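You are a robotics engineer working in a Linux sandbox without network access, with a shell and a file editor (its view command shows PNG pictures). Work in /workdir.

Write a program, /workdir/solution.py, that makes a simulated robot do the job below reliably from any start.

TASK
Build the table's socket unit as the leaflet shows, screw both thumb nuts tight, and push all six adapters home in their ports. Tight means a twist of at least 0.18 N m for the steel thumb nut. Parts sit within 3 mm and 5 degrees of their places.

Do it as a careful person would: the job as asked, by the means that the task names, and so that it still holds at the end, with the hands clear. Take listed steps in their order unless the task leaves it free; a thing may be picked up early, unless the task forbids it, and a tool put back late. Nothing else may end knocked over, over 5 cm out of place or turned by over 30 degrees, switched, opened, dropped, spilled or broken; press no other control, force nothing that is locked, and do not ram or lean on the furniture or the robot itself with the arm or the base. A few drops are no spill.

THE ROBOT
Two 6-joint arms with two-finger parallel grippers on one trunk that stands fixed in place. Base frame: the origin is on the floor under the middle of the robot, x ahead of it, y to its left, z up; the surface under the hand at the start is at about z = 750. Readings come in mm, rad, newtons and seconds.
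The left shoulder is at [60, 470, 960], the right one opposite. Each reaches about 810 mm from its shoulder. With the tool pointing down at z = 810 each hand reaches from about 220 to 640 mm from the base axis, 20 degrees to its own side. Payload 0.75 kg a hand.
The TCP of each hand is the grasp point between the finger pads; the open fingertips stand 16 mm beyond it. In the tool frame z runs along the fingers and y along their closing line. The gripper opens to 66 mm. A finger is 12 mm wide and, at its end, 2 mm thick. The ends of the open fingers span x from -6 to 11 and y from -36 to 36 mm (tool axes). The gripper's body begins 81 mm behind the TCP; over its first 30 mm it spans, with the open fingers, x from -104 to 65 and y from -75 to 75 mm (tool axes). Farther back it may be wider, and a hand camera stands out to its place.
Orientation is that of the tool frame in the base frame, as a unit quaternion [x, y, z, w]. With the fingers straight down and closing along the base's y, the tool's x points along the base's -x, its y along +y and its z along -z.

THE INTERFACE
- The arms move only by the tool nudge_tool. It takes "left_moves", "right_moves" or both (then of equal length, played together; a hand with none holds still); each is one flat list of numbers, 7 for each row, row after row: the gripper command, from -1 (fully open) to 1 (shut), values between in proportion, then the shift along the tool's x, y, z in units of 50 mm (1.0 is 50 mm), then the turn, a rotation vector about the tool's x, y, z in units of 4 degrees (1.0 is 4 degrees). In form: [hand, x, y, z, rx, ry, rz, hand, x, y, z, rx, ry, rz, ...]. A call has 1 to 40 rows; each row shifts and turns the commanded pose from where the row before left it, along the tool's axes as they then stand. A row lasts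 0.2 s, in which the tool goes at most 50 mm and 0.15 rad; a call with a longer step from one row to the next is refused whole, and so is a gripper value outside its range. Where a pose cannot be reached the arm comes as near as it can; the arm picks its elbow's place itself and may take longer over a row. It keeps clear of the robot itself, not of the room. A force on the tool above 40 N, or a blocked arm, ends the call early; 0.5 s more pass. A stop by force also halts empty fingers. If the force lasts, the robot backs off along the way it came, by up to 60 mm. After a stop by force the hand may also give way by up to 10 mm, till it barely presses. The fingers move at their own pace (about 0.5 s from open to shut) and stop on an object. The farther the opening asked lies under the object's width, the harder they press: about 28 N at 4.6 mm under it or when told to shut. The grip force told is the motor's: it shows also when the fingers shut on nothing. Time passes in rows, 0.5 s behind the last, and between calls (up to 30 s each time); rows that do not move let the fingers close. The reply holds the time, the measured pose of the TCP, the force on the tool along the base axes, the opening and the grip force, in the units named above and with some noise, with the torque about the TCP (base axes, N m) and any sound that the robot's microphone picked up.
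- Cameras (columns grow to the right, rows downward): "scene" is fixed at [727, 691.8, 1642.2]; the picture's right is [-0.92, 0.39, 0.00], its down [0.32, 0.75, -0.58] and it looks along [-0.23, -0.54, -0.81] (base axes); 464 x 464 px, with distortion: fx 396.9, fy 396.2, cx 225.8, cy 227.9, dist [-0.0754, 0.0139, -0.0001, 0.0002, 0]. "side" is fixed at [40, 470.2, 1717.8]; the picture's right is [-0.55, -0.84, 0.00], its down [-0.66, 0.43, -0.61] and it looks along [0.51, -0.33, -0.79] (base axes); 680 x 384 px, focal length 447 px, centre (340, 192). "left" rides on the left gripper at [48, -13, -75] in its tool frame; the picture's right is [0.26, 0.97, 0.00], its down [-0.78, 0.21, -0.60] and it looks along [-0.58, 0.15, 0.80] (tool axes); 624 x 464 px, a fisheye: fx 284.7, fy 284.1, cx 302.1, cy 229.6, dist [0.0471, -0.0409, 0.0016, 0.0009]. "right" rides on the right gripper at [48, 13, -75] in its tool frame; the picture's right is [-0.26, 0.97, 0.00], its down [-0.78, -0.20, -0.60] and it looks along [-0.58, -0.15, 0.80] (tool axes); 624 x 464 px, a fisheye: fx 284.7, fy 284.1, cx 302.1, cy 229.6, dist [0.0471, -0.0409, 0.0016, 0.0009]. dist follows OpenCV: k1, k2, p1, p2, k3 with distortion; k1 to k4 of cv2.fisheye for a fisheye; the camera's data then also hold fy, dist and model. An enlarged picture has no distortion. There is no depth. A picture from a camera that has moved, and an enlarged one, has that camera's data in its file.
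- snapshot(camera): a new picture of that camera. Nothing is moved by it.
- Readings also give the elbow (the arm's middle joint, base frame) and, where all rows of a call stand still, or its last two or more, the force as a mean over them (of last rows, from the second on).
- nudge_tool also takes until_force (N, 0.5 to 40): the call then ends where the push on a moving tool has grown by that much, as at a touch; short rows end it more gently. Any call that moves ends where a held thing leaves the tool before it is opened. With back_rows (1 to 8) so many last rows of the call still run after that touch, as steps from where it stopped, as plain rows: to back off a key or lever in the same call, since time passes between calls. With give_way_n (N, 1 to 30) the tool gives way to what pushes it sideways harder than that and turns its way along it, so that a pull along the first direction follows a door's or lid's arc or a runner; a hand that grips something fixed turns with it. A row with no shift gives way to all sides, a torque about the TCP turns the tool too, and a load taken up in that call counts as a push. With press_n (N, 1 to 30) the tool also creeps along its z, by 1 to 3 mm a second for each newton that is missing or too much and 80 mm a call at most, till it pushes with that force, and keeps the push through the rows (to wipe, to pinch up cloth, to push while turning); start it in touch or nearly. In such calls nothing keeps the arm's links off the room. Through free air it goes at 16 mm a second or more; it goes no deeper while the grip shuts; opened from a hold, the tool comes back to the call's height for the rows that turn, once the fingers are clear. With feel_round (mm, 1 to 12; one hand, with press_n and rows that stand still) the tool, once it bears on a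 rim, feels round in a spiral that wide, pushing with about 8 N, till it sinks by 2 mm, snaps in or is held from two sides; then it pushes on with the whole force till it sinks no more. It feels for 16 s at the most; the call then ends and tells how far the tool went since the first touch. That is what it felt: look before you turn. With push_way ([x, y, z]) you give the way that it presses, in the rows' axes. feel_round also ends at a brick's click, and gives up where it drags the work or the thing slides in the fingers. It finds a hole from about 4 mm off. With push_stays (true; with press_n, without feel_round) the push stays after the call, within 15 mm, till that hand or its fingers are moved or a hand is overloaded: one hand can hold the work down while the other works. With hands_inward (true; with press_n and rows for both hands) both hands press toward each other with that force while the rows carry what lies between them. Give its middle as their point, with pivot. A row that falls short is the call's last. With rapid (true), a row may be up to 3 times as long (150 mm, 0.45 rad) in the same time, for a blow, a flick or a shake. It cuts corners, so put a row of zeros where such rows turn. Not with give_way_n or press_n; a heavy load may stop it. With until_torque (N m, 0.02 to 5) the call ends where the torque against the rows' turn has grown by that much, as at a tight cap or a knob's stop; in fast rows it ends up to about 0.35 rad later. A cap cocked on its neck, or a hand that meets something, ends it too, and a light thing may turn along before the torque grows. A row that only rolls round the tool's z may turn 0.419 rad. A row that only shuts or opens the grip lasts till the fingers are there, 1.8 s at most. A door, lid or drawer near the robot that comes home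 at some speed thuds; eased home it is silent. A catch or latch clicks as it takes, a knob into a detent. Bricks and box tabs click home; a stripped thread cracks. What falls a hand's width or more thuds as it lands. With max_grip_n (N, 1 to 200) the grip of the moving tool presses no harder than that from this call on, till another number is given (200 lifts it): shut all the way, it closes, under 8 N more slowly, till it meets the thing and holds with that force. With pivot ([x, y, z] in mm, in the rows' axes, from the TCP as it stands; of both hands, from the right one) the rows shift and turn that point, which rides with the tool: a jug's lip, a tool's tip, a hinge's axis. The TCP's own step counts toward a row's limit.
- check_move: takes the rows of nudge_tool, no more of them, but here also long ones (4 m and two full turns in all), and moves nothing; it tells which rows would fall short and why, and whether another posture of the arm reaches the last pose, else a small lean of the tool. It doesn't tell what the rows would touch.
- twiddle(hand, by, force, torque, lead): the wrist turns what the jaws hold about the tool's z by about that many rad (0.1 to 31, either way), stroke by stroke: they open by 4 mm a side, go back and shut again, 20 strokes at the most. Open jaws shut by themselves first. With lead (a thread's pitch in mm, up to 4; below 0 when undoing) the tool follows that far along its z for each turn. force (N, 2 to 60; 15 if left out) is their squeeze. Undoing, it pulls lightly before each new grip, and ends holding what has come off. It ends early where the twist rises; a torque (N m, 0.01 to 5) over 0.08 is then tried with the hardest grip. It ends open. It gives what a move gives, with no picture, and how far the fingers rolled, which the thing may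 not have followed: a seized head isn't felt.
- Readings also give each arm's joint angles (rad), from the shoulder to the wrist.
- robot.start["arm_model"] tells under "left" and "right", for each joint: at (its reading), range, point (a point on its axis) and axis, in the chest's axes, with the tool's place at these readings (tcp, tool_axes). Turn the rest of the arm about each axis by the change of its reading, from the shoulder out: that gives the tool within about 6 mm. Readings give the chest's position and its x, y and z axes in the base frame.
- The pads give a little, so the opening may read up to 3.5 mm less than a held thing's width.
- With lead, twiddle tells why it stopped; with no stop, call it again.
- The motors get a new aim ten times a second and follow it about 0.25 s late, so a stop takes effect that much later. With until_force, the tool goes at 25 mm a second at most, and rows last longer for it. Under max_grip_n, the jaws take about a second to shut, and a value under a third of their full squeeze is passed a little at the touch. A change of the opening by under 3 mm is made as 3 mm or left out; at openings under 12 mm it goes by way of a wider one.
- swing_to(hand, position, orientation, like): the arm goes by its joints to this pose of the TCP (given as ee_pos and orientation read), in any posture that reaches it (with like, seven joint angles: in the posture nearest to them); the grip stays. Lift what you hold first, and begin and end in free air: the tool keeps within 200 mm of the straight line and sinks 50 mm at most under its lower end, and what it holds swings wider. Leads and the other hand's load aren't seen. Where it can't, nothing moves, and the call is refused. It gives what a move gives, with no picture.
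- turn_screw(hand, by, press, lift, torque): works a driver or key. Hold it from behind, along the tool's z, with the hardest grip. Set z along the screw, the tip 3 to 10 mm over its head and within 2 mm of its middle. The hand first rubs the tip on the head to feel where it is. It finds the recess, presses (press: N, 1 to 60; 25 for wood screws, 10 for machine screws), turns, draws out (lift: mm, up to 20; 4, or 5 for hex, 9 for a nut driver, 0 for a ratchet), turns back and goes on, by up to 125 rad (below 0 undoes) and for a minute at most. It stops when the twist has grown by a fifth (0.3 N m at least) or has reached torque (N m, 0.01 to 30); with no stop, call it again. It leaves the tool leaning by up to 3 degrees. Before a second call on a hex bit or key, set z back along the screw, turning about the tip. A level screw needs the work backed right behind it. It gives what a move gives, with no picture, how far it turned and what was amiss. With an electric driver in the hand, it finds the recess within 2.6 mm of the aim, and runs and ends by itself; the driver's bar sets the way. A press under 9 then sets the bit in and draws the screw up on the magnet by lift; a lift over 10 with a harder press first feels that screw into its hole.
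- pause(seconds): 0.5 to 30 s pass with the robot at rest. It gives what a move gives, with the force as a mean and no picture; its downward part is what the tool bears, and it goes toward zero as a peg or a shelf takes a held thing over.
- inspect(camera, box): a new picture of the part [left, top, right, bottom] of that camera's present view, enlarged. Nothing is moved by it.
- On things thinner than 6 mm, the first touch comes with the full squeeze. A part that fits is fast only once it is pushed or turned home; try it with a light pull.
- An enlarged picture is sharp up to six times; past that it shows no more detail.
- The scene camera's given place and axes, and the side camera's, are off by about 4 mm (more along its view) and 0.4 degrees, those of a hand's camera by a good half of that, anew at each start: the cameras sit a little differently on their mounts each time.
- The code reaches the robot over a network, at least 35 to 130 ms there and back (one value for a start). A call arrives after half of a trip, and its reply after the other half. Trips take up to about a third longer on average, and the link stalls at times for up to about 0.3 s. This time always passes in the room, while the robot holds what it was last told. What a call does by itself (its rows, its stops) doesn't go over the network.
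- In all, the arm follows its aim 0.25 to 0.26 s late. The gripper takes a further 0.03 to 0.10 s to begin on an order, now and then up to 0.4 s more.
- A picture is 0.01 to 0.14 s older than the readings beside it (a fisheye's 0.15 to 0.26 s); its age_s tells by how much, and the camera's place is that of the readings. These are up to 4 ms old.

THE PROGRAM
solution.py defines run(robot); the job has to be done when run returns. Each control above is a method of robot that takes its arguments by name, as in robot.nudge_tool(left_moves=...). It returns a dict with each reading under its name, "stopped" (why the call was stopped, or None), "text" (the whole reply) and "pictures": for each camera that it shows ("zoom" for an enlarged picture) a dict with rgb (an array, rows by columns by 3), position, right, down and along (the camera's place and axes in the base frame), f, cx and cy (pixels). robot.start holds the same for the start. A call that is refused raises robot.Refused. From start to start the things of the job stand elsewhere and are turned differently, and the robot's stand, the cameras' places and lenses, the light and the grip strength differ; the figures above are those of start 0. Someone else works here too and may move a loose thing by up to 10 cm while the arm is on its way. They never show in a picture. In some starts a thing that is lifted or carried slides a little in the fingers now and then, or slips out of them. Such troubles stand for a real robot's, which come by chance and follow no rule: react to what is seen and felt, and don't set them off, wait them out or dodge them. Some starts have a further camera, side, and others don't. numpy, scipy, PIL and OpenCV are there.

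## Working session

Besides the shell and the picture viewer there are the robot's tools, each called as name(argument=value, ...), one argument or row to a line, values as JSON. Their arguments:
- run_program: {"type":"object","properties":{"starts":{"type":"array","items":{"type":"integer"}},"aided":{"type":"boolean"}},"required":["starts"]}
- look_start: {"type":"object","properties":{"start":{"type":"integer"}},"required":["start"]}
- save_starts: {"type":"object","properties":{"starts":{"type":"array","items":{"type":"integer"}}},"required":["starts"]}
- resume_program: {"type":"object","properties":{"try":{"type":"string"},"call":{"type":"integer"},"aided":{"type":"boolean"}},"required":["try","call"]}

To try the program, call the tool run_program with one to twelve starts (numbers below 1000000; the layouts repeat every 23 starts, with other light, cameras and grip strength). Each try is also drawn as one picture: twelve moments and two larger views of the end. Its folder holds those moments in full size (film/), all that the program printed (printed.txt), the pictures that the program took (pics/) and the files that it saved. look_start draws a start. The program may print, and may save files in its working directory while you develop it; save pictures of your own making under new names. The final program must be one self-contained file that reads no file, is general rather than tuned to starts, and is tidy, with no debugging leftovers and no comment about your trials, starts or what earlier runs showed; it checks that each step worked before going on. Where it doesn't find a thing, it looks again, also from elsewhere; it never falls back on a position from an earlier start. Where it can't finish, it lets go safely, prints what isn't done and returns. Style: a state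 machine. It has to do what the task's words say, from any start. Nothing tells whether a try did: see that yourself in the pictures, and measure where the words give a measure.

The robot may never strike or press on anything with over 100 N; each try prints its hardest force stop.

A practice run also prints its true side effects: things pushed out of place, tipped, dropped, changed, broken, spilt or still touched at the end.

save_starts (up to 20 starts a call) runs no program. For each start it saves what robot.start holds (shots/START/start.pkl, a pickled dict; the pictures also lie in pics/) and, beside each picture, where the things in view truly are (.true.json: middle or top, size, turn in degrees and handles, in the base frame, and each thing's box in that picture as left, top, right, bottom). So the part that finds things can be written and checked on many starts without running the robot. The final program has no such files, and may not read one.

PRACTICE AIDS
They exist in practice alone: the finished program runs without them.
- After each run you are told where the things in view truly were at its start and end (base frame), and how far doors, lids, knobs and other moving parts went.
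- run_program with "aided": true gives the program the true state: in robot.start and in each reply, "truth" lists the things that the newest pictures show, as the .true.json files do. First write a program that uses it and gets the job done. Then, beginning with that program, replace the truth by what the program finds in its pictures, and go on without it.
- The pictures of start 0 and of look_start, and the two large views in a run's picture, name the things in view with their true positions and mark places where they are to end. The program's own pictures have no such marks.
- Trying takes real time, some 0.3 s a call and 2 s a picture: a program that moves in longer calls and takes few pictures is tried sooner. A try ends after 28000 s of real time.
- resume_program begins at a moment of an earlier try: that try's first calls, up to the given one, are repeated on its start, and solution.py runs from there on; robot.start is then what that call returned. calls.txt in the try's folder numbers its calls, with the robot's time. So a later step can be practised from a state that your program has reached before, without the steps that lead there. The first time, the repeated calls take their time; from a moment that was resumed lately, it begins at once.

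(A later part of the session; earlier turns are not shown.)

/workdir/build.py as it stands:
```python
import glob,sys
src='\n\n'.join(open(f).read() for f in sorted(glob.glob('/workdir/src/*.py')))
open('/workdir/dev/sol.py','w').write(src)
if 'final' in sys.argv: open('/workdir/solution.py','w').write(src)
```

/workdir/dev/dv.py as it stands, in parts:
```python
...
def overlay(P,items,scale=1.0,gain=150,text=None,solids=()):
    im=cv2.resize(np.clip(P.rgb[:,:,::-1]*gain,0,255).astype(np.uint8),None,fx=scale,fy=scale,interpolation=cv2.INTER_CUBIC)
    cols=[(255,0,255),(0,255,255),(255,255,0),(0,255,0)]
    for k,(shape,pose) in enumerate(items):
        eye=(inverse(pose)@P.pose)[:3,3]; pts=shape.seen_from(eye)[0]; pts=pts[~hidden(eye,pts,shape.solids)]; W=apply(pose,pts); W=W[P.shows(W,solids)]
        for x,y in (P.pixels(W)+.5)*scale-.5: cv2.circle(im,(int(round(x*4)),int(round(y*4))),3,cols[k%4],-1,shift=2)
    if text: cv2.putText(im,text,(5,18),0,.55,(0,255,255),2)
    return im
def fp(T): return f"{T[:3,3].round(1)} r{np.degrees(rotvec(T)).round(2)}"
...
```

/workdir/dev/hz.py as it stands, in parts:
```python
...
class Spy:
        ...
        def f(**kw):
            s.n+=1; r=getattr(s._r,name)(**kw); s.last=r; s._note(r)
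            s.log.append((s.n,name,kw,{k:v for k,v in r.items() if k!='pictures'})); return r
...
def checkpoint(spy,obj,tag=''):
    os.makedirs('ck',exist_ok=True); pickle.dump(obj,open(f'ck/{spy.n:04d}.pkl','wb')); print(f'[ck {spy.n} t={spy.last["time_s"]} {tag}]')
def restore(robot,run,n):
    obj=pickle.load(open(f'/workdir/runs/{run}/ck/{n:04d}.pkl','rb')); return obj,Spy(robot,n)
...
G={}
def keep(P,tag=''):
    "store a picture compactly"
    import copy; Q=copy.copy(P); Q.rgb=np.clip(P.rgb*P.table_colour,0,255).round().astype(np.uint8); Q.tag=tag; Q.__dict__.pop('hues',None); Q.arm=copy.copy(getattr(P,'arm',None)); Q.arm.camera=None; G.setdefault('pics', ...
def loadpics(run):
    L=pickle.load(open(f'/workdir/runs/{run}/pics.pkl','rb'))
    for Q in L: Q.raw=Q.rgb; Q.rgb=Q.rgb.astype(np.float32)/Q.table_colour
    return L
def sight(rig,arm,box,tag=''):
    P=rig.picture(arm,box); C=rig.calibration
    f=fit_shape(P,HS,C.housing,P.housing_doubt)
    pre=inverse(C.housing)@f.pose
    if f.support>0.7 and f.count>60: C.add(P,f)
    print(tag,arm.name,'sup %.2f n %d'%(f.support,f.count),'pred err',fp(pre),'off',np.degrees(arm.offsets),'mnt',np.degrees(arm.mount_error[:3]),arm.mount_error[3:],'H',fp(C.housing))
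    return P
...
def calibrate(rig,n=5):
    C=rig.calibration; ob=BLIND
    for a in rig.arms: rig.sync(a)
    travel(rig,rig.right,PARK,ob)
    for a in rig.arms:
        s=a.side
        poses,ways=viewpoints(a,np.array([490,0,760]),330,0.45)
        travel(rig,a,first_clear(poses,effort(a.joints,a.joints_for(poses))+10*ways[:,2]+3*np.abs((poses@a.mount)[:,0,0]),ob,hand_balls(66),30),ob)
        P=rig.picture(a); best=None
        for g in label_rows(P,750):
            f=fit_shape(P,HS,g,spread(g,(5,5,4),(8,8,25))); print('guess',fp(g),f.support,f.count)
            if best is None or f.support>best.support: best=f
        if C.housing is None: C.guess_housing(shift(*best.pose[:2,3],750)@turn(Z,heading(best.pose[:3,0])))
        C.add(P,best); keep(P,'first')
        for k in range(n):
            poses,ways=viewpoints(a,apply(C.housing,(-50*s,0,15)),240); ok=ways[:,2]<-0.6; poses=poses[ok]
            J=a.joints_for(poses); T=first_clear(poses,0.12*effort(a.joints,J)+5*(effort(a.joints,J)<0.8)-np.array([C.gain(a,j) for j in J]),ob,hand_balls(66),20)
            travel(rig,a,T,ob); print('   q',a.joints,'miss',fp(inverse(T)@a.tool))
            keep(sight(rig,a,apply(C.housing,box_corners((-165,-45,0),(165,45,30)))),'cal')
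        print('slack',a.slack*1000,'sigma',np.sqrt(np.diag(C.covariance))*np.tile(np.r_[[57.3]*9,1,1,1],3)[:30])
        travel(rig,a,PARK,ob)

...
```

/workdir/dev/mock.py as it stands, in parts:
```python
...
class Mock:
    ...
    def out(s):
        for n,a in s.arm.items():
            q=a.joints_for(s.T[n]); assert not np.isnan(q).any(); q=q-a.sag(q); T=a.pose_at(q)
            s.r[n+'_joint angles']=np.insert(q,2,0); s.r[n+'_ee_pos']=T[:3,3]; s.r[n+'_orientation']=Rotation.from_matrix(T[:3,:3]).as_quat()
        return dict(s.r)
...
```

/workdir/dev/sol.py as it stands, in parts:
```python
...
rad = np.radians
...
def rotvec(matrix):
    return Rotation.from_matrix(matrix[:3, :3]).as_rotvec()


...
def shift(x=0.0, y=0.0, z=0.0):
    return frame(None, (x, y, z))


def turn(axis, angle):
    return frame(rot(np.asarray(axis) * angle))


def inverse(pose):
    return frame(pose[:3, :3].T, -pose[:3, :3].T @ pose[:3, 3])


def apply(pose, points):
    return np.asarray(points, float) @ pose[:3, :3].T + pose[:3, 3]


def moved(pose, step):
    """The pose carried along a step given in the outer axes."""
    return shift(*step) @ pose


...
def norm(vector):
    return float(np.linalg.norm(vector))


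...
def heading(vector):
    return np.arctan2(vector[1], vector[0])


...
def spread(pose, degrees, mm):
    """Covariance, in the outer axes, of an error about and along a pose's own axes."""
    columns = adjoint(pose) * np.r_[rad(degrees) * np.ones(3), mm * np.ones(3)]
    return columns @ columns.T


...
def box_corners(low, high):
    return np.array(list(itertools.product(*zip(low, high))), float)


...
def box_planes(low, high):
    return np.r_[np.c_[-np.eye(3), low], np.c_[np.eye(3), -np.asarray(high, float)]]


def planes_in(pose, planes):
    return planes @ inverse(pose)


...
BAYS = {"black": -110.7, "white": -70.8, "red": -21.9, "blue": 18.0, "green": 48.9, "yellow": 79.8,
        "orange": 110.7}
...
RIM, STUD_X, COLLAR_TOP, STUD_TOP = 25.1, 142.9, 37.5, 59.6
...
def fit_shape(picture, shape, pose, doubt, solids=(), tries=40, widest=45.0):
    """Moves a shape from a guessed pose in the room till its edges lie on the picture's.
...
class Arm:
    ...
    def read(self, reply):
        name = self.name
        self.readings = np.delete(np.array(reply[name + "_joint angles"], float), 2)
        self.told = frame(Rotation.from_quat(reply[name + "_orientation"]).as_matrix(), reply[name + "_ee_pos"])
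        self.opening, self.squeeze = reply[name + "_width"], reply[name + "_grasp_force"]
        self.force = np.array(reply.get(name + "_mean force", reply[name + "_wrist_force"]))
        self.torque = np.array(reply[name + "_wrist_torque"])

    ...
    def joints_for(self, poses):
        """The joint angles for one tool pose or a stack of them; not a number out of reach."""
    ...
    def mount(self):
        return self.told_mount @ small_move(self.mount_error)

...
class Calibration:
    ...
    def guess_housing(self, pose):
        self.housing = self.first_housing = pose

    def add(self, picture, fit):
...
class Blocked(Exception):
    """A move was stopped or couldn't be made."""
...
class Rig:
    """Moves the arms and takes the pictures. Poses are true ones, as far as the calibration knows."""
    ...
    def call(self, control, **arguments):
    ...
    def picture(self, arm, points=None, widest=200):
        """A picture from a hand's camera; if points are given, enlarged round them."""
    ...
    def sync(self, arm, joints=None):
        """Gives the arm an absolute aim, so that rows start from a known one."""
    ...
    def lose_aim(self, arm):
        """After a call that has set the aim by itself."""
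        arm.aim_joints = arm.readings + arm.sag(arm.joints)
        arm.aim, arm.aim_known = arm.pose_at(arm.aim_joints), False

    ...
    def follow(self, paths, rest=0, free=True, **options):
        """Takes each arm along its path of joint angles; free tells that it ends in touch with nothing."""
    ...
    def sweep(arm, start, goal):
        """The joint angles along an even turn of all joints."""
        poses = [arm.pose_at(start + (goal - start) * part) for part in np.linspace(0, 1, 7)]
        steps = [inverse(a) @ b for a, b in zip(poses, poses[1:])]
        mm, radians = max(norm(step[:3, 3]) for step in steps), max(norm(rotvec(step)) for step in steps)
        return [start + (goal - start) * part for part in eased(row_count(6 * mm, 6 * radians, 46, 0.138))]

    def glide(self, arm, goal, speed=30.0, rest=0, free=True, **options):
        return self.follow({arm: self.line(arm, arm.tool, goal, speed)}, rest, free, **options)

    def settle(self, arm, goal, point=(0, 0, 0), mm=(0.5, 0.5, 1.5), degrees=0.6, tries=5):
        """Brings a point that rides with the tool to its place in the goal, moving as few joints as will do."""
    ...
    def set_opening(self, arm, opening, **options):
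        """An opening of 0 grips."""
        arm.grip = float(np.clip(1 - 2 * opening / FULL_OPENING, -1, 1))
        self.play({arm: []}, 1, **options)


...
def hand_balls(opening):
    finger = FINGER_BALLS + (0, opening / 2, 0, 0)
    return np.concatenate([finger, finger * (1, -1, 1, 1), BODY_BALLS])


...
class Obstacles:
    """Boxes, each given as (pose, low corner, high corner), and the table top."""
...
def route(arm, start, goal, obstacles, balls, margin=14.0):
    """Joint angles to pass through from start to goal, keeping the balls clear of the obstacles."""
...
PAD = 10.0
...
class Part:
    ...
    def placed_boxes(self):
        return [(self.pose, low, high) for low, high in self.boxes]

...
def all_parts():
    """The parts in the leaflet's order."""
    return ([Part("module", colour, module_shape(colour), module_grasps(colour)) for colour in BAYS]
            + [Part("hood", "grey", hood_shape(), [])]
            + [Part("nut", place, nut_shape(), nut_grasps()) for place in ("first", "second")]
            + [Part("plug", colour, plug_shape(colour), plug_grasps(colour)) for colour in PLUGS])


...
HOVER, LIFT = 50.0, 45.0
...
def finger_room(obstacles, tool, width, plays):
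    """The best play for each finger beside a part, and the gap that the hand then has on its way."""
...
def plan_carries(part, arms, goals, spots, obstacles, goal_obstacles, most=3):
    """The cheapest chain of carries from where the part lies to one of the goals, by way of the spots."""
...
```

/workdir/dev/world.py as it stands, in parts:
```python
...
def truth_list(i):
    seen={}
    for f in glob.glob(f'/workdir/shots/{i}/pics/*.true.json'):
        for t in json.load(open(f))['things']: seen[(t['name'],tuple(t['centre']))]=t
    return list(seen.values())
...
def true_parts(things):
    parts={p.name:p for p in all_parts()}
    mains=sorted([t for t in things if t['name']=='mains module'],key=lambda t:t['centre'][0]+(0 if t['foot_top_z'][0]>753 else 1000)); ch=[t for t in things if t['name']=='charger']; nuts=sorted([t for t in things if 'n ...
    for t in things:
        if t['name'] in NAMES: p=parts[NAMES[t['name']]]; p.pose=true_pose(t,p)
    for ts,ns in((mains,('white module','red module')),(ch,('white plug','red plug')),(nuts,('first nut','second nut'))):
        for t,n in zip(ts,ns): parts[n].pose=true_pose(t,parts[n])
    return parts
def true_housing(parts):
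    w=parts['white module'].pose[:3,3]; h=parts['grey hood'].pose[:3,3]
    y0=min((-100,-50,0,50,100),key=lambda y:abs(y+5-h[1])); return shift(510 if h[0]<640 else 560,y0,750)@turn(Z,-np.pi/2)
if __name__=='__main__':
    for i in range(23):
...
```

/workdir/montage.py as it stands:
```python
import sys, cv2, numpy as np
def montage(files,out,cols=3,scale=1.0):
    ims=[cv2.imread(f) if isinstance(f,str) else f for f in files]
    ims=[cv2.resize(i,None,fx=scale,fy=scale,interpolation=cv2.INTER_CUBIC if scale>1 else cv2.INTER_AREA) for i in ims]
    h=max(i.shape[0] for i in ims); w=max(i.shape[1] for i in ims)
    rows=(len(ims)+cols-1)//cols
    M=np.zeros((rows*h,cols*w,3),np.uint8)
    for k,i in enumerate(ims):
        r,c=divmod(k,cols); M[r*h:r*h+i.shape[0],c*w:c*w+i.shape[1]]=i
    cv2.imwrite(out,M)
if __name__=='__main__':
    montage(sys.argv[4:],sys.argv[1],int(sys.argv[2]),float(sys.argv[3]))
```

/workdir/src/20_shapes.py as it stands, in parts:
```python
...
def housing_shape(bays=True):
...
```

View /workdir/v/m.png

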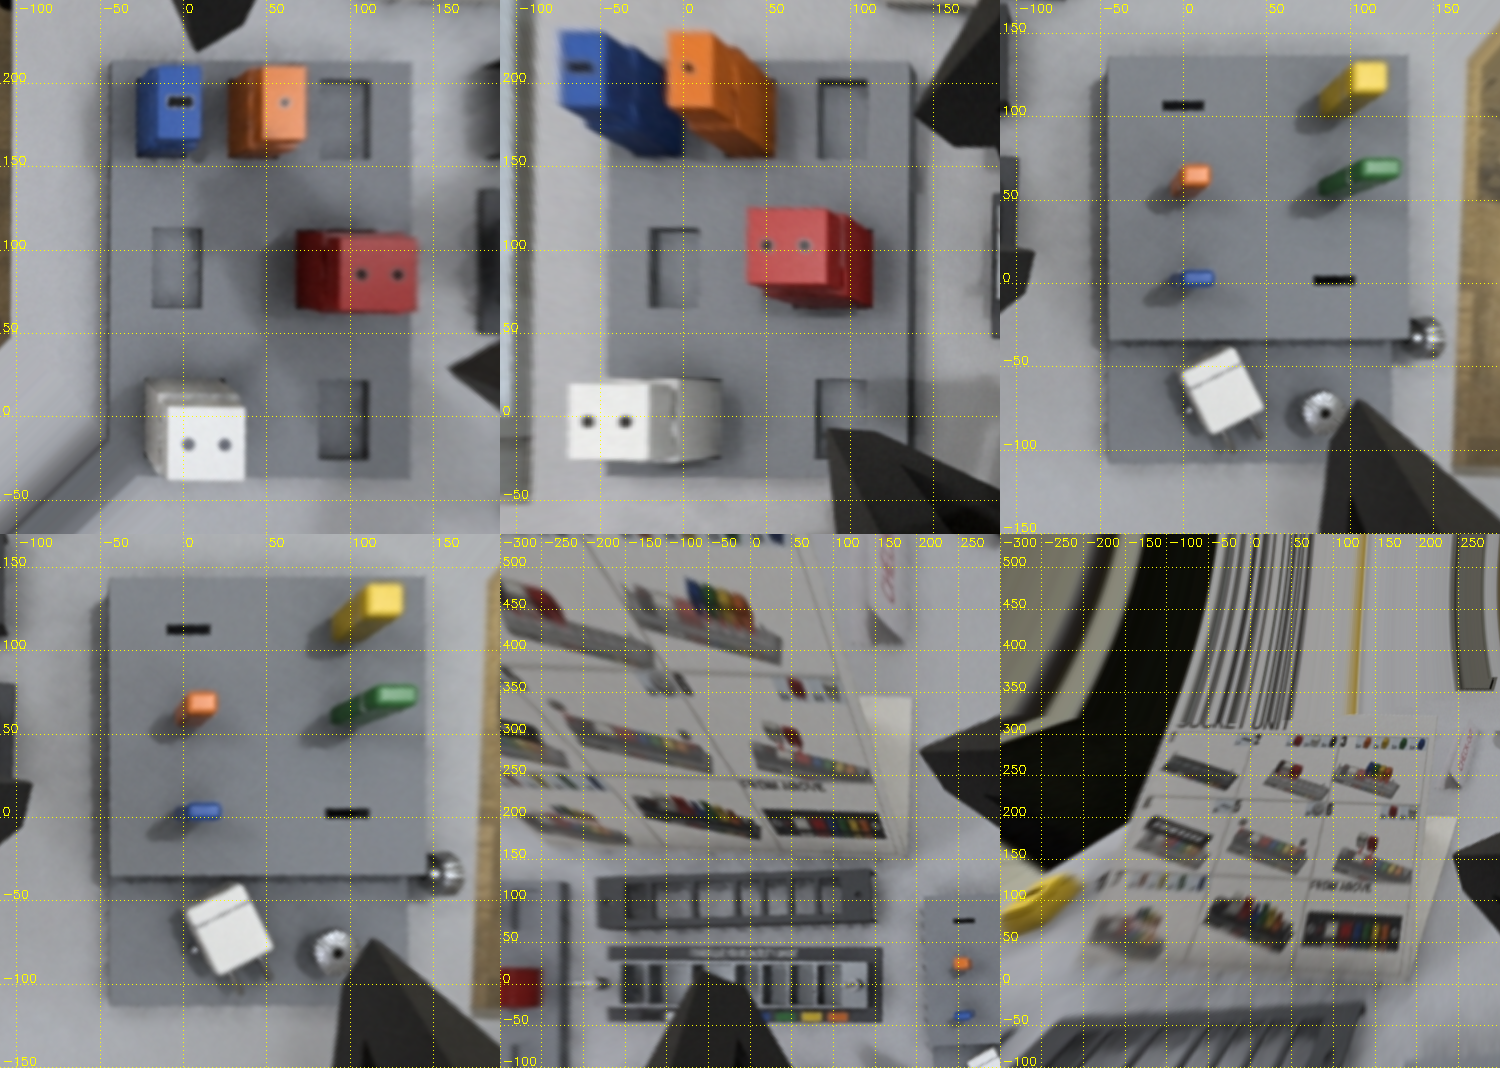

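```bash
cd /workdir
cat > src/70_bench.py <<'E'
# ---------------------------------------------------------------- what stands on the table, and moving among it

PARKED = np.array([0.2, -0.3, 1.75, 0.0, 1.5, 0.3])
HOUSING_BOXES = [((-162.4, -44.8, 0), (162.4, 44.8, 3.5)), ((-153.5, -26.2, 0), (153.5, 26.2, RIM))] + [
    ((x - half, -half, 0), (x + half, half, top))
    for x in (-STUD_X, STUD_X) for half, top in ((6.5, COLLAR_TOP), (3.0, STUD_TOP))]
HOUSING_CORNERS = box_corners((-162, -45, 0), (162, 45, RIM))
MODULE_TRAY_BOXES = [((-45, -37, 0), (135, 213, 10))]
PLUG_TRAY_BOXES = [((-45, -35, 0), (135, 135, 24.5)), ((-45, -112, 0), (135, -35, 8))] + [
    ((x - 2.5, -82.5, 0), (x + 2.5, -77.5, 20)) for x in (0, 85)]


class Trouble(Exception):
    """A step didn't work out and has to be thought over."""


class Bench:
    """Knows where things are, and takes the hands and cameras to them."""

    def __init__(self, robot):
        self.rig = Rig(robot)
        self.arms, self.calibration = self.rig.arms, self.rig.calibration
        self.parts = all_parts()
        self.housing_shape = housing_shape()
        self.fixtures = []

    @property
    def housing(self):
        return self.calibration.housing

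    def part(self, colour, kind):
        return next(part for part in self.parts if (part.colour, part.kind) == (colour, kind))

    def lying(self, *skip):
        held = [arm.load for arm in self.arms]
        return [part for part in self.parts if part.pose is not None and part not in skip and part not in held]

    def fixed_boxes(self):
        return self.fixtures + [(self.housing, low, high) for low, high in HOUSING_BOXES]

    def obstacles(self, *skip):
        return Obstacles(self.fixed_boxes() + [box for part in self.lying(*skip) for box in part.placed_boxes()])

    def solids(self, *skip):
        """What can hide a part from a camera."""
        fixed = [planes_in(pose, box_planes(np.add(low, 0.4), np.subtract(high, 0.4)))
                 for pose, low, high in self.fixed_boxes()]
        return fixed + [planes for part in self.lying(*skip) for planes in part.solids()]

    @staticmethod
    def hold(arm):
        """The pose of the held part in the tool's axes."""
        return arm.mount @ arm.load_in_view

    def balls(self, arm):
        balls = hand_balls(arm.opening)
        if arm.load is not None:
            own = arm.load.balls
            balls = np.r_[balls, np.c_[apply(self.hold(arm), own[:, :3]), own[:, 3]]]
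        return balls

    def travel(self, arm, goal, rest=1):
        """Takes a hand to a pose, or to joint angles, once the other hand is out of the way."""
        for other in self.arms:
            if other is not arm and np.abs(other.joints - PARKED).max() > 0.2:
                self.swing(other, PARKED, 0)
        self.swing(arm, arm.joints_for(goal) if goal.shape == (4, 4) else goal, rest)

    def swing(self, arm, joints, rest):
        if np.isnan(joints).any():
            raise Blocked("a pose is out of reach")
        stops = route(arm, arm.joints, joints, self.obstacles(), self.balls(arm))
        if not arm.aim_known:
            self.rig.sync(arm, stops[0] - (0, 0.02, 0, 0, 0, 0))
        self.rig.follow({arm: [q for a, b in zip(stops, stops[1:]) for q in self.rig.sweep(arm, a, b)]}, rest)

    def fit_housing(self, picture, solids=()):
        """Where the housing lies as this picture sees it; the calibration learns from that."""
        solids = [*solids, *(planes for part in self.lying() for planes in part.solids())]
        fit = fit_shape(picture, self.housing_shape, self.housing, picture.housing_doubt, solids)
        if fit.support < 0.6 or fit.count < 40:
            return None
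        seen = inverse(picture.pose) @ fit.pose
        self.calibration.add(picture, fit)
        return picture.pose @ seen

    def fit_part(self, picture, part, degrees, mm, **options):
        """Fits a part that lies near its known pose; the doubts are about and along the room's axes."""
        middle = shift(*apply(part.pose, part.middle))
        return fit_shape(picture, part.shape, part.pose, spread(middle, degrees, mm), self.solids(part), **options)

    def fit_load(self, picture, degrees=(0.7, 3.0, 0.7), mm=(1.5, 0.8, 1.5)):
        """Fits the held part; the doubts are about and along the tool's axes."""
        arm = picture.arm
        pads = picture.pose @ inverse(arm.mount) @ shift(z=PAD)
        return fit_shape(picture, arm.load.shape, picture.pose @ arm.load_in_view, spread(pads, degrees, mm),
                         self.solids())

    def load_solids(self, picture):
        return [planes_in(picture.pose @ picture.arm.load_in_view, planes) for planes in picture.arm.load.shape.solids]
E
python3 - <<'E'
s=open('/workdir/dev/world.py').read()
s=s.replace("if __name__=='__main__':",'''def true_fixtures(P,H):
    flat=lambda T:shift(*T[:2,3],750)@turn(Z,heading(T[:3,0]))
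    return [(flat(P['white module'].pose),*b) for b in MODULE_TRAY_BOXES]+[(flat(P['blue plug'].pose),*b) for b in PLUG_TRAY_BOXES]+[(H@shift(0,150,0)@turn(X,-rad(15)),(-195,0,0),(195,20,340)),(H,(-195,150,0),(195,345,5))]
def fill(b,i,things=None):
    P=true_parts(things or truth_list(i))
    for p in b.parts: p.pose=P[p.name].pose
    if b.housing is None: b.calibration.guess_housing(true_housing(P))
    b.fixtures=true_fixtures(P,b.housing)
def layout_of(robot):
    t=[x for x in robot.start['truth'] if x['name']=='switch module' or x['name']=='video module' or x['name']=='socket hood']
    return min(range(23),key=lambda i:sum(min(norm(np.subtract(x['centre'],y['centre'])) for y in truth_list(i) if y['name']==x['name']) for x in t))
if __name__=='__main__':''')
open('/workdir/dev/world.py','w').write(s)
E
python3 build.py; cd dev; cat > p1.py <<'E'
from world import *
from mock import Mock
def desc(st):
    T=st.goal@st.grasp.pose; return f"{st.arm.name[0]} w{st.grasp.width:.0f} tilt{np.degrees(np.arccos(-T[2,2])):.0f}{'H' if T[2,0]>0 else 'L'}"+('' if st.last else f" ->{st.goal[:2,3].round()}")
for i in map(int,sys.argv[1:]):
    b=Bench(Mock(i)); fill(b,i); t=time.time(); out=[]
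    for p in b.parts[:7]:
        G0=b.housing@shift(BAYS[p.colour],0,3.3); ob=b.obstacles(p)
        spots=[shift(x,y,750)@turn(Z,rad(a)) for x,y in((290,0),(290,80),(290,-80)) for a in range(0,180,30)]
        plan=plan_carries(p,b.arms,[G0@shift(z=6)],spots,ob,ob)
        out.append(p.colour[:3]+': '+(' | '.join(desc(s) for s in plan) if plan else 'NONE')); p.pose=G0
    print(i,'%.1fs'%(time.time()-t),'; '.join(out))
E
python3 p1.py $(seq 0 22)
```

```text
0 0.9s bla: l w23 tilt5L; whi: l w39 tilt5L; red: l w41 tilt30H ->[290.  80.] | l w39 tilt15H; blu: l w39 tilt20L; gre: l w39 tilt30L; yel: NONE; ora: l w39 tilt50L
1 1.3s bla: l w23 tilt35L ->[290.  80.] | l w23 tilt25L; whi: l w39 tilt35L; red: l w41 tilt10L ->[290.   0.] | r w39 tilt15H; blu: l w23 tilt15L ->[290.   0.] | r w39 tilt5H; gre: NONE; yel: l w23 tilt50H ->[290. -80.] | r w39 tilt0L; ora: l w23 tilt15L ->[290.   0.] | r w39 tilt0L
2 0.9s bla: NONE; whi: l w39 tilt5L; red: l w39 tilt5L; blu: l w39 tilt10L; gre: l w39 tilt20L; yel: l w23 tilt30H; ora: l w39 tilt30L
3 0.8s bla: l w39 tilt25L; whi: l w39 tilt15L; red: NONE; blu: l w39 tilt35L; gre: l w39 tilt25L ->[290. -80.] | r w39 tilt20H; yel: r w23 tilt25H; ora: l w23 tilt10L ->[290.   0.] | r w39 tilt10H
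4 1.3s bla: l w23 tilt40H; whi: l w39 tilt15H ->[290. -80.] | r w39 tilt40H; red: l w41 tilt15L ->[290. -80.] | r w39 tilt25H; blu: l w23 tilt20L ->[290.   0.] | r w39 tilt20H; gre: l w23 tilt5L ->[290.   0.] | r w39 tilt15H; yel: l w23 tilt5L ->[290.   0.] | r w39 tilt10H; ora: l w23 tilt25L ->[290.   0.] | r w39 tilt5H
5 0.9s bla: l w39 tilt5L; whi: l w39 tilt15L; red: l w39 tilt25L; blu: l w39 tilt35L; gre: r w39 tilt20H; yel: l w39 tilt40L ->[290.   0.] | r w39 tilt10H; ora: l w23 tilt10L ->[290.   0.] | r w39 tilt10H
6 1.0s bla: l w39 tilt40L ->[290.  80.] | l w23 tilt10H; whi: l w39 tilt15L; red: l w39 tilt25L; blu: l w39 tilt35L; gre: r w39 tilt20H; yel: l w23 tilt40L ->[290.   0.] | r w39 tilt15H; ora: l w23 tilt10L ->[290.   0.] | r w39 tilt10H
7 0.9s bla: l w39 tilt40L; whi: l w39 tilt15L; red: l w39 tilt25L; blu: l w39 tilt35L; gre: r w39 tilt20H; yel: l w23 tilt35H ->[290. -80.] | r w39 tilt15H; ora: l w23 tilt10L ->[290.   0.] | r w39 tilt10H
8 0.8s bla: l w23 tilt30L; whi: l w39 tilt15L; red: l w39 tilt25L; blu: l w39 tilt35L; gre: l w39 tilt45L; yel: l w39 tilt10L ->[290.   0.] | r w39 tilt15H; ora: l w23 tilt10L ->[290.   0.] | r w39 tilt10H
9 1.6s bla: r w39 tilt10L ->[290.   0.] | l w39 tilt25L; whi: l w39 tilt35L; red: l w41 tilt10L ->[290.   0.] | r w39 tilt15H; blu: l w23 tilt15L ->[290.   0.] | r w39 tilt5H; gre: l w23 tilt5L ->[290.   0.] | r w39 tilt5H; yel: l w23 tilt10L ->[290.   0.] | r w39 tilt0L; ora: l w23 tilt15L ->[290.   0.] | r w39 tilt0L
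10 1.0s bla: l w23 tilt10L; whi: l w39 tilt15L; red: l w39 tilt25L; blu: l w39 tilt35L; gre: l w39 tilt20L ->[290. -80.] | r w39 tilt20H; yel: l w23 tilt50L ->[290. -80.] | r w39 tilt15H; ora: l w23 tilt10L ->[290.   0.] | r w39 tilt10H
11 1.1s bla: l w23 tilt10L; whi: l w39 tilt15L; red: l w41 tilt55L ->[290.  80.] | l w39 tilt25H; blu: l w39 tilt35L; gre: l w39 tilt45L; yel: l w23 tilt5L ->[290.   0.] | r w39 tilt15H; ora: l w23 tilt10L ->[290.   0.] | r w39 tilt10H
12 0.8s bla: l w39 tilt15L; whi: l w39 tilt5L; red: l w39 tilt5L; blu: l w39 tilt10L; gre: l w39 tilt20L; yel: l w39 tilt25H; ora: l w39 tilt30L
13 0.7s bla: l w23 tilt10L; whi: l w39 tilt15L; red: l w39 tilt25L; blu: l w39 tilt35L; gre: l w39 tilt45L; yel: NONE; ora: l w23 tilt10L ->[290.   0.] | r w39 tilt10H
14 0.6s bla: l w23 tilt15L; whi: l w39 tilt10L; red: l w39 tilt15L; blu: l w23 tilt20L; gre: l w39 tilt40L; yel: l w39 tilt40L; ora: l w23 tilt20L ->[290. -80.] | r w39 tilt50L
15 1.3s bla: l w23 tilt15L; whi: l w39 tilt25L; red: l w39 tilt40L ->[290. -80.] | r w39 tilt25H; blu: l w23 tilt10L ->[290.   0.] | r w39 tilt15H; gre: l w23 tilt15L ->[290.   0.] | r w39 tilt10H; yel: l w23 tilt5L ->[290.   0.] | r w39 tilt5H; ora: l w23 tilt15L ->[290.   0.] | r w39 tilt5H
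16 0.8s bla: l w23 tilt10H; whi: l w39 tilt15L; red: NONE; blu: l w39 tilt35L; gre: l w39 tilt45L; yel: l w39 tilt5L ->[290.   0.] | r w39 tilt15H; ora: l w23 tilt10L ->[290.   0.] | r w39 tilt10H
17 1.0s bla: l w23 tilt10L; whi: l w39 tilt15L; red: l w39 tilt20L; blu: l w39 tilt35L; gre: l w23 tilt5L ->[290.   0.] | r w39 tilt20H; yel: l w23 tilt25H ->[290. -80.] | r w39 tilt15H; ora: l w23 tilt10L ->[290.   0.] | r w39 tilt10H
18 0.8s bla: l w23 tilt5L; whi: l w39 tilt15L; red: l w41 tilt25H; blu: l w39 tilt35L; gre: r w39 tilt15H; yel: l w39 tilt35H ->[290. -80.] | r w39 tilt15H; ora: l w23 tilt10L ->[290.   0.] | r w39 tilt10H
19 1.0s bla: l w23 tilt10L; whi: l w39 tilt15L; red: l w39 tilt35L; blu: l w39 tilt35L; gre: l w39 tilt45L; yel: l w39 tilt5L ->[290.   0.] | r w39 tilt15H; ora: l w23 tilt10L ->[290.   0.] | r w39 tilt10H
20 0.9s bla: l w23 tilt20L; whi: l w39 tilt25L; red: l w39 tilt35L; blu: l w23 tilt10L ->[290.   0.] | r w39 tilt15H; gre: r w23 tilt20H; yel: NONE; ora: l w23 tilt15L ->[290.   0.] | r w39 tilt5H
21 1.0s bla: l w23 tilt10L; whi: l w39 tilt15L; red: l w39 tilt25H; blu: l w39 tilt35L; gre: r w39 tilt15L; yel: l w23 tilt25L ->[290.   0.] | r w39 tilt15H; ora: l w23 tilt10L ->[290.   0.] | r w39 tilt10H
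22 1.0s bla: l w39 tilt45L ->[290.  80.] | l w23 tilt10H; whi: l w39 tilt15L; red: l w39 tilt25L; blu: l w39 tilt35L; gre: l w39 tilt45L; yel: l w39 tilt15L ->[290.   0.] | r w39 tilt10H; ora: l w23 tilt10L ->[290.   0.] | r w39 tilt10H
```

```bash
cd /workdir && cat > dev/ex.py <<'E'
"experimental skills"
from world import *
def deg(T): return np.degrees(rotvec(T))
def F(a): return f"F{a.force.round(0)}"
def take(b,part,st,plays=(11,7,4),on_table=True):
    arm,rig=st.arm,b.rig; ob=b.obstacles(part); tool=part.pose@st.grasp.pose
    play,gap=finger_room(ob,tool,st.grasp.width,plays)
    arm.grip=1-2*min(st.grasp.width+2*play,66)/66
    b.travel(arm,tool@shift(z=-HOVER))
    P=rig.picture(arm,apply(part.pose,part.corners*1.25)); f=b.fit_part(P,part,(0.7,0.7,4),(4,4,2.5)); keep(P,'hover '+part.name); P=G['pics'][-1]; P.fits=[(part.shape,f.pose)]
    print(' hover',part.name,'play',play,'gap %.1f'%gap,'sup %.2f n %d'%(f.support,f.count),'moved',(f.pose[:3,3]-part.pose[:3,3]),deg(f.pose@inverse(part.pose)))
    if f.support<0.5: raise Trouble('not seen')
    part.pose=f.pose; tool=part.pose@st.grasp.pose
    rig.glide(arm,tool@shift(z=-20)); rig.glide(arm,tool,speed=10); m=inverse(tool)@arm.tool
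    ok=rig.settle(arm,tool,(0,0,PAD),(1,1,1),1.0,3); print('   at grasp',fp(m),'->',ok,fp(inverse(tool)@arm.tool))
    rig.set_opening(arm,0); print('   shut',arm.opening,arm.squeeze,fp(inverse(tool)@arm.tool),F(arm))
    hold=inverse(arm.tool)@part.pose; hold[1,3]-=apply(hold,apply(st.grasp.pose,(0,0,PAD)))[1]
    arm.load,arm.load_in_view=part,inverse(arm.mount)@hold
    rig.glide(arm,moved(arm.tool,(0,0,LIFT)),speed=20,free=False); print('   lifted',arm.opening,arm.squeeze)
def relook(b,arm,tag,wide=False,**kw):
    part=arm.load; pts=apply(arm.tool@b.hold(arm),part.corners)
    if wide: pts=np.r_[pts,apply(b.housing,HOUSING_CORNERS)]
    P=b.rig.picture(arm,pts); f=b.fit_load(P,**kw); new=inverse(P.pose)@f.pose; old=b.hold(arm); d=arm.mount@new@inverse(old); d=shift(z=-PAD)@d@shift(z=PAD)
    if f.support>0.45: arm.load_in_view=new
    H=b.fit_housing(P,b.load_solids(P)) if wide else None
    keep(P,tag); G['pics'][-1].fits=[(part.shape,P.pose@arm.load_in_view)]+([(b.housing_shape,H)] if H is not None else [])
    print('  ',tag,'load sup %.2f n %d'%(f.support,f.count),'change',fp(d),'housing',None if H is None else fp(inverse(b.housing)@H))
    return H
def setup(robot,n=4):
    spy=G['spy']=Spy(robot); b=Bench(spy); b.layout=layout_of(robot); calibrate(b.rig,n); fill(b,b.layout); checkpoint(spy,b); return b,spy
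def resume(robot,run,n):
    b,spy=restore(robot,run,n); G['spy']=b.rig.robot=spy; return b,spy
def tru(spy,part):
    c=apply(part.pose,part.middle); t=min(spy.things,key=lambda t:norm(np.subtract(t['centre'],c))); return t['name'],t['centre'],t['yaw'],t['tilt']
E
cat > dev/sp.py <<'E'
"sp.py RUN cols scale idx... : montage of kept pictures"
from hz import *
from dv import overlay
from montage import montage
L=loadpics(sys.argv[1]); ims=[]
idx=[i for a in sys.argv[4:] for i in (range(int(a.split('-')[0]),int(a.split('-')[1])+1) if '-' in a else [int(a)])] or range(len(L))
for i in idx:
    if i>=len(L): break
    im=overlay(L[i],getattr(L[i],'fits',[])); cv2.putText(im,f'{i} {L[i].tag}',(5,24),0,0.8,(0,255,255),2); ims.append(im)
montage(ims,'/workdir/v/m.png',int(sys.argv[2]),float(sys.argv[3]))
E
cat > solution.py <<'E'
import sys; sys.path.insert(0,'/workdir/dev')
from ex import *
@logged
def run(robot):
    b,spy=setup(robot); rig=b.rig
    for p in b.parts[:4]:
        seat=shift(BAYS[p.colour],0,3.3); ob=b.obstacles(p)
        plan=plan_carries(p,b.arms,[b.housing@seat@shift(z=6)],[],ob,ob,1)
        if not plan: continue
        st=plan[0]; arm=st.arm; T=st.goal@st.grasp.pose
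        print('==',p.name,'w',st.grasp.width,'tilt %.0f'%np.degrees(np.arccos(-T[2,2])),'H' if T[2,0]>0 else 'L')
        try: take(b,p,st)
        except Trouble as e: print(e); continue
        tool=lambda H,h:H@seat@shift(z=h)@inverse(b.hold(arm))
        rel=lambda H:inverse(H@seat)@arm.tool@b.hold(arm)
        b.travel(arm,tool(b.housing,62)); rig.glide(arm,tool(b.housing,48),rest=1)
        H=relook(b,arm,'high',True); foot=b.hold(arm)[:3,3]
        if H is None: H=b.housing
        rig.glide(arm,tool(H,27),speed=10); print('   low',fp(rel(H))); n=spy.n
        ok=rig.settle(arm,tool(H,26),foot); print('   settled',ok,spy.n-n,fp(rel(H)))
        H2=relook(b,arm,'low',True,degrees=(.3,.5,.3),mm=(.4,.4,.4)); H=H if H2 is None else H2; print('   seen',fp(rel(H))); n=spy.n
        ok=rig.settle(arm,tool(H,25),foot); print('   settled',ok,spy.n-n,fp(rel(H)),F(arm))
        checkpoint(spy,b,p.name)
        for h in(20,14,8):
            s=rig.glide(arm,tool(H,h),speed=3,free=False); print('   down',h,fp(rel(H)),F(arm),s)
        H2=relook(b,arm,'in',True); H=H if H2 is None else H2; print('   seen',fp(rel(H)))
        if rel(H)[2,3]>17:
            r=rig.call('nudge_tool',**{arm.name+'_moves':[1,0,0,0,0,0,0]*2},press_n=8,feel_round=4,push_way=(arm.tool[:3,:3].T@-Z).tolist()); rig.lose_aim(arm); print('   feel',r['stopped'],fp(rel(H)),F(arm),r['text'][-200:])
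            relook(b,arm,'felt',True)
        rig.set_opening(arm,st.grasp.width+6); arm.load=None; p.pose=b.housing@seat
        rig.glide(arm,moved(arm.tool@shift(z=-25),(0,0,25)),free=False,rest=1)
        P=rig.picture(arm,apply(p.pose,p.corners*1.5)); keep(P,'after'); print('   truth',tru(spy,p))
    checkpoint(spy,b)
E
cd dev; python3 - <<'E'
s=open('hz.py').read()
s=s.replace("print('   q',a.joints,'miss',fp(inverse(T)@a.tool))","pass").replace("""    print(tag,arm.name,'sup %.2f n %d'%(f.support,f.count),'pred err',fp(pre),'off',np.degrees(arm.offsets),'mnt',np.degrees(arm.mount_error[:3]),arm.mount_error[3:],'H',fp(C.housing))""","")
s=s.replace("print('guess',fp(g),f.support,f.count)","pass").replace("print('slack',a.slack*1000,'sigma',np.sqrt(np.diag(C.covariance))*np.tile(np.r_[[57.3]*9,1,1,1],3)[:30])","print(a.name,'off',np.degrees(a.offsets),'mnt',np.degrees(a.mount_error[:3]),a.mount_error[3:],'H',fp(C.housing))")
open('hz.py','w').write(s)
E
```

```text
(no output)
```

run_program(
  starts=[5,12,17],
  aided=true,
)

```text
start 5: the program ran to its end; ended at 247 s after 152 calls; force stops 0; side effects: none; picture: runs/013_start5/film.png
truly, at the start (base frame, mm): switch module middle [388.0, 52.0, 772.0], turned 61.0 degrees; mains module middle [420.0, 345.0, 776.0], turned -90.0 degrees; mains module middle [510.0, 255.0, 776.0], turned -90.0 degrees; data module middle [600.0, 360.0, 776.0], turned -90.0 degrees; video module middle [404.0, -40.0, 771.0], turned -166.0 degrees; network module middle [724.0, 264.0, 771.0], turned -38.0 degrees; audio module middle [600.0, 305.0, 776.0], turned -90.0 degrees; socket hood middle [618.0, 0.0, 760.0], turned -89.0 degrees; charger middle [562.0, -176.0, 771.0], turned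 -179.0 degrees; charger middle [401.0, -145.0, 761.0], turned -161.0 degrees; memory stick middle [505.0, -262.0, 790.0], turned -95.0 degrees; video receiver middle [552.0, -356.0, 795.0], turned -95.0 degrees; network adapter middle [602.0, -360.0, 788.0], turned -95.0 degrees; audio receiver middle [560.0, -266.0, 786.0], turned -95.0 degrees; steel thumb nut middle [392.0, -253.0, 766.0], turned -109.0 degrees; steel thumb nut middle [418.0, -340.0, 766.0], turned -95.0 degrees
truly, at the end (base frame, mm): switch module middle [439.0, 105.0, 772.0], turned -91.0 degrees; mains module middle [522.0, 75.0, 795.0], turned -118.0 degrees; mains module middle [515.0, 22.0, 779.0], turned -90.0 degrees; data module middle [515.0, -16.0, 791.0], turned -90.0 degrees; video module middle [404.0, -40.0, 771.0], turned -166.0 degrees; network module middle [724.0, 264.0, 771.0], turned -38.0 degrees; audio module middle [599.0, 305.0, 776.0], turned -90.0 degrees; socket hood middle [618.0, 0.0, 760.0], turned -89.0 degrees; charger middle [562.0, -176.0, 770.0], turned 180.0 degrees; charger middle [401.0, -145.0, 761.0], turned -161.0 degrees; memory stick middle [505.0, -262.0, 790.0], turned -95.0 degrees; video receiver middle [552.0, -356.0, 795.0], turned -95.0 degrees; network adapter middle [602.0, -360.0, 788.0], turned -95.0 degrees; audio receiver middle [560.0, -266.0, 786.0], turned -95.0 degrees; steel thumb nut middle [392.0, -253.0, 766.0], turned -109.0 degrees; steel thumb nut middle [418.0, -340.0, 766.0], turned -95.0 degrees
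CRASH

start 12: the program ran to its end; ended at 159 s after 111 calls; force stops 0; side effects: none; picture: runs/013_start12/film.png
truly, at the start (base frame, mm): switch module middle [682.0, 429.0, 772.0], turned -165.0 degrees; mains module middle [420.0, 445.0, 776.0], turned -90.0 degrees; mains module middle [418.0, 238.0, 771.0], turned -108.0 degrees; data module middle [600.0, 460.0, 776.0], turned -90.0 degrees; video module middle [392.0, 73.0, 771.0], turned 38.0 degrees; network module middle [370.0, 160.0, 771.0], turned 133.0 degrees; audio module middle [600.0, 405.0, 776.0], turned -90.0 degrees; socket hood middle [617.0, 101.0, 760.0], turned -86.0 degrees; charger middle [493.0, -321.0, 761.0], turned 113.0 degrees; charger middle [395.0, -79.0, 763.0], turned 24.0 degrees; memory stick middle [500.0, -155.0, 790.0], turned -90.0 degrees; video receiver middle [555.0, -245.0, 795.0], turned -90.0 degrees; network adapter middle [605.0, -245.0, 788.0], turned -90.0 degrees; audio receiver middle [555.0, -155.0, 786.0], turned -90.0 degrees; steel thumb nut middle [391.0, 16.0, 758.0], turned -83.0 degrees; steel thumb nut middle [420.0, -240.0, 766.0], turned -90.0 degrees
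truly, at the end (base frame, mm): switch module middle [682.0, 429.0, 772.0], turned -165.0 degrees; mains module middle [515.0, 170.0, 779.0], turned -90.0 degrees; mains module middle [515.0, 122.0, 779.0], turned -90.0 degrees; data module middle [515.0, 82.0, 779.0], turned -90.0 degrees; video module middle [392.0, 73.0, 771.0], turned 38.0 degrees; network module middle [370.0, 160.0, 771.0], turned 133.0 degrees; audio module middle [599.0, 405.0, 776.0], turned -90.0 degrees; socket hood middle [617.0, 101.0, 760.0], turned -86.0 degrees; charger middle [493.0, -321.0, 761.0], turned 113.0 degrees; charger middle [395.0, -79.0, 763.0], turned 24.0 degrees; memory stick middle [500.0, -155.0, 790.0], turned -90.0 degrees; video receiver middle [555.0, -245.0, 795.0], turned -90.0 degrees; network adapter middle [605.0, -245.0, 788.0], turned -90.0 degrees; audio receiver middle [555.0, -155.0, 786.0], turned -90.0 degrees; steel thumb nut middle [391.0, 16.0, 758.0], turned -83.0 degrees; steel thumb nut middle [420.0, -240.0, 766.0], turned -90.0 degrees
CRASH

start 17: the program ran to its end; ended at 226 s after 146 calls; force stops 0; side effects: none; picture: runs/013_start17/film.png
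truly, at the start (base frame, mm): switch module middle [568.0, 416.0, 772.0], turned -99.0 degrees; mains module middle [420.0, 345.0, 776.0], turned -90.0 degrees; mains module middle [401.0, 32.0, 771.0], turned -56.0 degrees; data module middle [600.0, 360.0, 776.0], turned -90.0 degrees; video module middle [378.0, 143.0, 771.0], turned 130.0 degrees; network module middle [691.0, 361.0, 771.0], turned 45.0 degrees; audio module middle [600.0, 305.0, 776.0], turned -90.0 degrees; socket hood middle [621.0, 13.0, 760.0], turned -90.0 degrees; charger middle [711.0, -355.0, 761.0], turned -134.0 degrees; charger middle [372.0, -157.0, 761.0], turned -178.0 degrees; memory stick middle [500.0, -255.0, 790.0], turned -90.0 degrees; video receiver middle [555.0, -345.0, 795.0], turned -90.0 degrees; network adapter middle [605.0, -345.0, 788.0], turned -90.0 degrees; audio receiver middle [555.0, -255.0, 786.0], turned -90.0 degrees; steel thumb nut middle [413.0, -66.0, 758.0], turned 113.0 degrees; steel thumb nut middle [420.0, -340.0, 766.0], turned -90.0 degrees
truly, at the end (base frame, mm): switch module middle [515.0, 110.0, 780.0], turned -90.0 degrees; mains module middle [514.0, 71.0, 779.0], turned -90.0 degrees; mains module middle [515.0, 22.0, 779.0], turned -90.0 degrees; data module middle [515.0, -18.0, 779.0], turned -90.0 degrees; video module middle [378.0, 143.0, 771.0], turned 130.0 degrees; network module middle [691.0, 361.0, 771.0], turned 45.0 degrees; audio module middle [600.0, 305.0, 776.0], turned -90.0 degrees; socket hood middle [621.0, 13.0, 760.0], turned -90.0 degrees; charger middle [711.0, -355.0, 761.0], turned -134.0 degrees; charger middle [372.0, -157.0, 761.0], turned -178.0 degrees; memory stick middle [500.0, -255.0, 790.0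], turned -90.0 degrees; video receiver middle [555.0, -345.0, 795.0], turned -90.0 degrees; network adapter middle [605.0, -345.0, 788.0], turned -90.0 degrees; audio receiver middle [555.0, -255.0, 786.0], turned -90.0 degrees; steel thumb nut middle [413.0, -66.0, 758.0], turned 113.0 degrees; steel thumb nut middle [420.0, -340.0, 766.0], turned -90.0 degrees
CRASH
```

```bash
cd /workdir && cat runs/013_start12/log.txt | cut -c1-220
```

```text
left off [-0.03  0.17 -0.47  1.15  2.23  2.95] mnt [0.09 0.05 0.01] [-0.5   0.01 -1.16] H [508.2  95.5 750.1] r[  0.01   0.01 -90.07]
right off [-0.09  0.14 -0.16  0.84 -0.06 -5.08] mnt [ 0.14 -0.14 -0.18] [-0.41  0.33 -7.79] H [514.2 103.2 750.1] r[  0.01   0.   -89.3 ]
[ck 26 t=65.7 ]
== black module w 39.0 tilt 15 L
 hover black module play 11 gap 11.0 sup 0.28 n 198 moved [-2.05 -5.64  2.67] [-0.37  0.57  1.16]
not seen
== white module w 39.0 tilt 5 L
 hover white module play 11 gap 11.0 sup 0.94 n 230 moved [-4.41  4.21  3.01] [1.07 0.17 0.67]
   at grasp [-0.  -0.8  0.4] r[-0.03 -0.13 -0.04] -> True [-0.  -0.8  0.4] r[-0.03 -0.13 -0.04]
   shut 37.8 33.4 [ 0.2 -0.9  1.3] r[-0.03 -0.14 -0.04] F[-2.  1.  5.]
   lifted 37.8 33.3
   high load sup 0.93 n 158 change [ 0.5 -0.2  0.7] r[ 0.26 -0.59  0.11] housing [-0.5 -0.1  0. ] r[-0.    0.15 -0.01]
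   low [-0.6  0.4 29.1] r[ 0.19 -0.03  0.04]
   settled False 5 [-0.1 -0.  23.9] r[0.11 0.23 0.14]
   low load sup 0.93 n 158 change [ 0.  -0.1 -0.1] r[-0.08 -0.06  0.02] housing [-0.1  0.1 -1. ] r[ 0.03  0.15 -0.04]
   seen [-0.5 -0.4 25.1] r[0.16 0.11 0.15]
   settled True 2 [ 0.   0.2 24.4] r[0.08 0.03 0.22] F[-10.   8.   2.]
[ck 46 t=90.1 white module]
   down 20 [-0.5  0.2 23.9] r[-0.   -0.07 -0.11] F[ 2. -2. 10.] None
   down 14 [-0.5  0.5 23.5] r[ 0.16 -0.22 -0.18] F[ 1.  1. 19.] None
   down 8 [-0.2  0.5 23.1] r[ 0.4  -0.48 -0.08] F[-10.   8.  23.] None
   in load sup 0.91 n 158 change [-0.1  0.1  0.1] r[0.02 0.19 0.05] housing [-0.3  0.2 -0.3] r[ 0.04  0.1  -0.  ]
   seen [ 0.1  0.5 22.4] r[ 0.37 -0.26 -0.16]
   feel stopped in row 2 (left hand): it sank and bears again, or is held from two sides; the commanded pose is now the measured one [-0.4 -0.2  6.3] r[ 0.22  0.08 -0.21] F[-3.  3. 10.] 9.9]
chest axes: [[1.0, 0.0, 0.0002], [0.0, 1.0, 0.0], [-0.0002, 0.0, 1.0]]
stopped in row 2 (left hand): it sank and bears again, or is held from two sides; the commanded pose is now the measured one
   felt load sup 0.89 n 113 change [ 0.1  0.  -0. ] r[ 0.27 -0.33  0.14] housing [-0.2 -0.1  0. ] r[ 0.02  0.06 -0.02]
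   truth ('mains module', [515.0, 170.0, 779.0], -90.0, 0)
== red module w 39.0 tilt 5 L
 hover red module play 11 gap 11.0 sup 0.93 n 230 moved [-1.79  2.54  1.67] [ 0.38 -0.08  0.46]
   at grasp [-0.5 -1.4  0.4] r[ 0.29 -0.16  0.24] -> True [0.8 0.4 0.8] r[-0.37 -0.06 -0.06]
   shut 37.8 33.1 [0.9 0.4 0.6] r[-0.36 -0.06  0.09] F[ 8. -5. -2.]
   lifted 37.8 32.7
   high load sup 0.86 n 158 change [ 1.1 -0.2 -0.1] r[ 0.   -0.48  0.09] housing [-0.1 -0.4 -0.4] r[-0.06  0.08 -0.04]
   low [ 0.8  0.8 29. ] r[ 0.21 -0.51  0.13]
   settled True 3 [ 0.1  0.5 25.1] r[0.14 0.07 0.14]
   low load sup 0.67 n 158 change [-0.1  0.1  0. ] r[ 0.06 -0.13  0.01] housing [-0.2 -0.2  0.4] r[ 0.01  0.02 -0.05]
   seen [ 0.5  0.3 24.2] r[ 0.02 -0.    0.14]
   settled True 1 [ 0.4  0.3 24.4] r[0.02 0.   0.14] F[ 15. -12.  -6.]
[ck 73 t=120.0 red module]
   down 20 [-0.7  0.1 21.9] r[ 0.03 -0.18 -0.17] F[-6.  3.  4.] None
   down 14 [-0.3  0.2 15.3] r[ 0.19  0.17 -0.07] F[ 2. -1.  4.] None
   down 8 [-1.1 -0.8  7.9] r[-0.13  0.16 -0.15] F[-11.   7.   2.] None
   in load sup 0.74 n 116 change [ 0.2 -0.1  0. ] r[ 0.22 -1.22  0.01] housing [-0.2 -0.2 -0.3] r[-0.02  0.08 -0.01]
   seen [-0.4 -1.   8.5] r[-0.31 -1.13 -0.21]
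   truth ('mains module', [515.0, 122.0, 779.0], -90.0, 0)
== blue module w 39.0 tilt 15 L
 hover blue module play 11 gap 11.0 sup 0.84 n 149 moved [-5.72  4.84  2.86] [ 0.8  -0.25  1.17]
   at grasp [-0.4 -1.6  0.2] r[ 0.22 -0.14  0.24] -> False [-1.3  1.7 -3.5] r[-0.83 -0.09  0.38]
   shut 37.8 33.2 [-1.3  1.6 -3.9] r[-0.75  0.01  0.29] F[14.  1. -1.]
   lifted 37.8 32.8
   high load sup 0.92 n 140 change [ 0.7 -0.1  0. ] r[ 0.27  0.24 -0.01] housing [-0.1 -0.2 -0. ] r[ 0.01  0.06 -0.06]
   low [-2.5  1.3 28.2] r[-0.06  0.2   0.1 ]
   settled False 5 [ 1.3  1.3 27.6] r[ 0.25 -0.29  0.23]
   low load sup 0.75 n 140 change [ 0.   0.1 -0. ] r[ 0.12 -0.06 -0.03] housing [-0.6  0.2 -0.4] r[0.04 0.09 0.05]
   seen [ 1.8  0.9 28.1] r[ 0.08 -0.38  0.11]
   settled False 5 [-0.4 -0.6 23.4] r[-0.41 -0.06  0.13] F[-10.   7.   0.]
[ck 104 t=152.2 blue module]
   down 20 [-0.7  0.  20. ] r[-0.16  0.03  0.18] F[ 3. -3.  5.] None
   down 14 [-0.7 -0.1 12.9] r[-0.01  0.02  0.22] F[-4.  3.  4.] None
   down 8 [-0.3 -0.1  8.7] r[-0.11 -0.06  0.39] F[-0. -0.  6.] None
   in load sup 0.74 n 93 change [-0.1  0.3  0.5] r[0.18 1.03 0.04] housing [-0.1 -0.2 -0.2] r[-0.02  0.03 -0.02]
   seen [-1.3  0.5  8.1] r[-0.21  1.04  0.4 ]
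   truth ('data module', [515.0, 82.0, 779.0], -90.0, 0)
Traceback (most recent call last):
  File "/workdir/dev/hz.py", line 44, in run
    try: fn(robot)
         ~~^^^^^^^
  File "solution.py", line 33, in run
    checkpoint(spy,b)
    ~~~~~~~~~~^^^^^^^
  File "/workdir/dev/hz.py", line 26, in checkpoint
    os.makedirs('ck',exist_ok=True); pickle.dump(obj,open(f'ck/{spy.n:04d}.pkl','wb')); print(f'[ck {spy.n} t={spy.last["time_s"]} {tag}]')
                                                                                                               ~~~~~~~~^^^^^^^^^^
KeyError: 'time_s'
real 248 s
```

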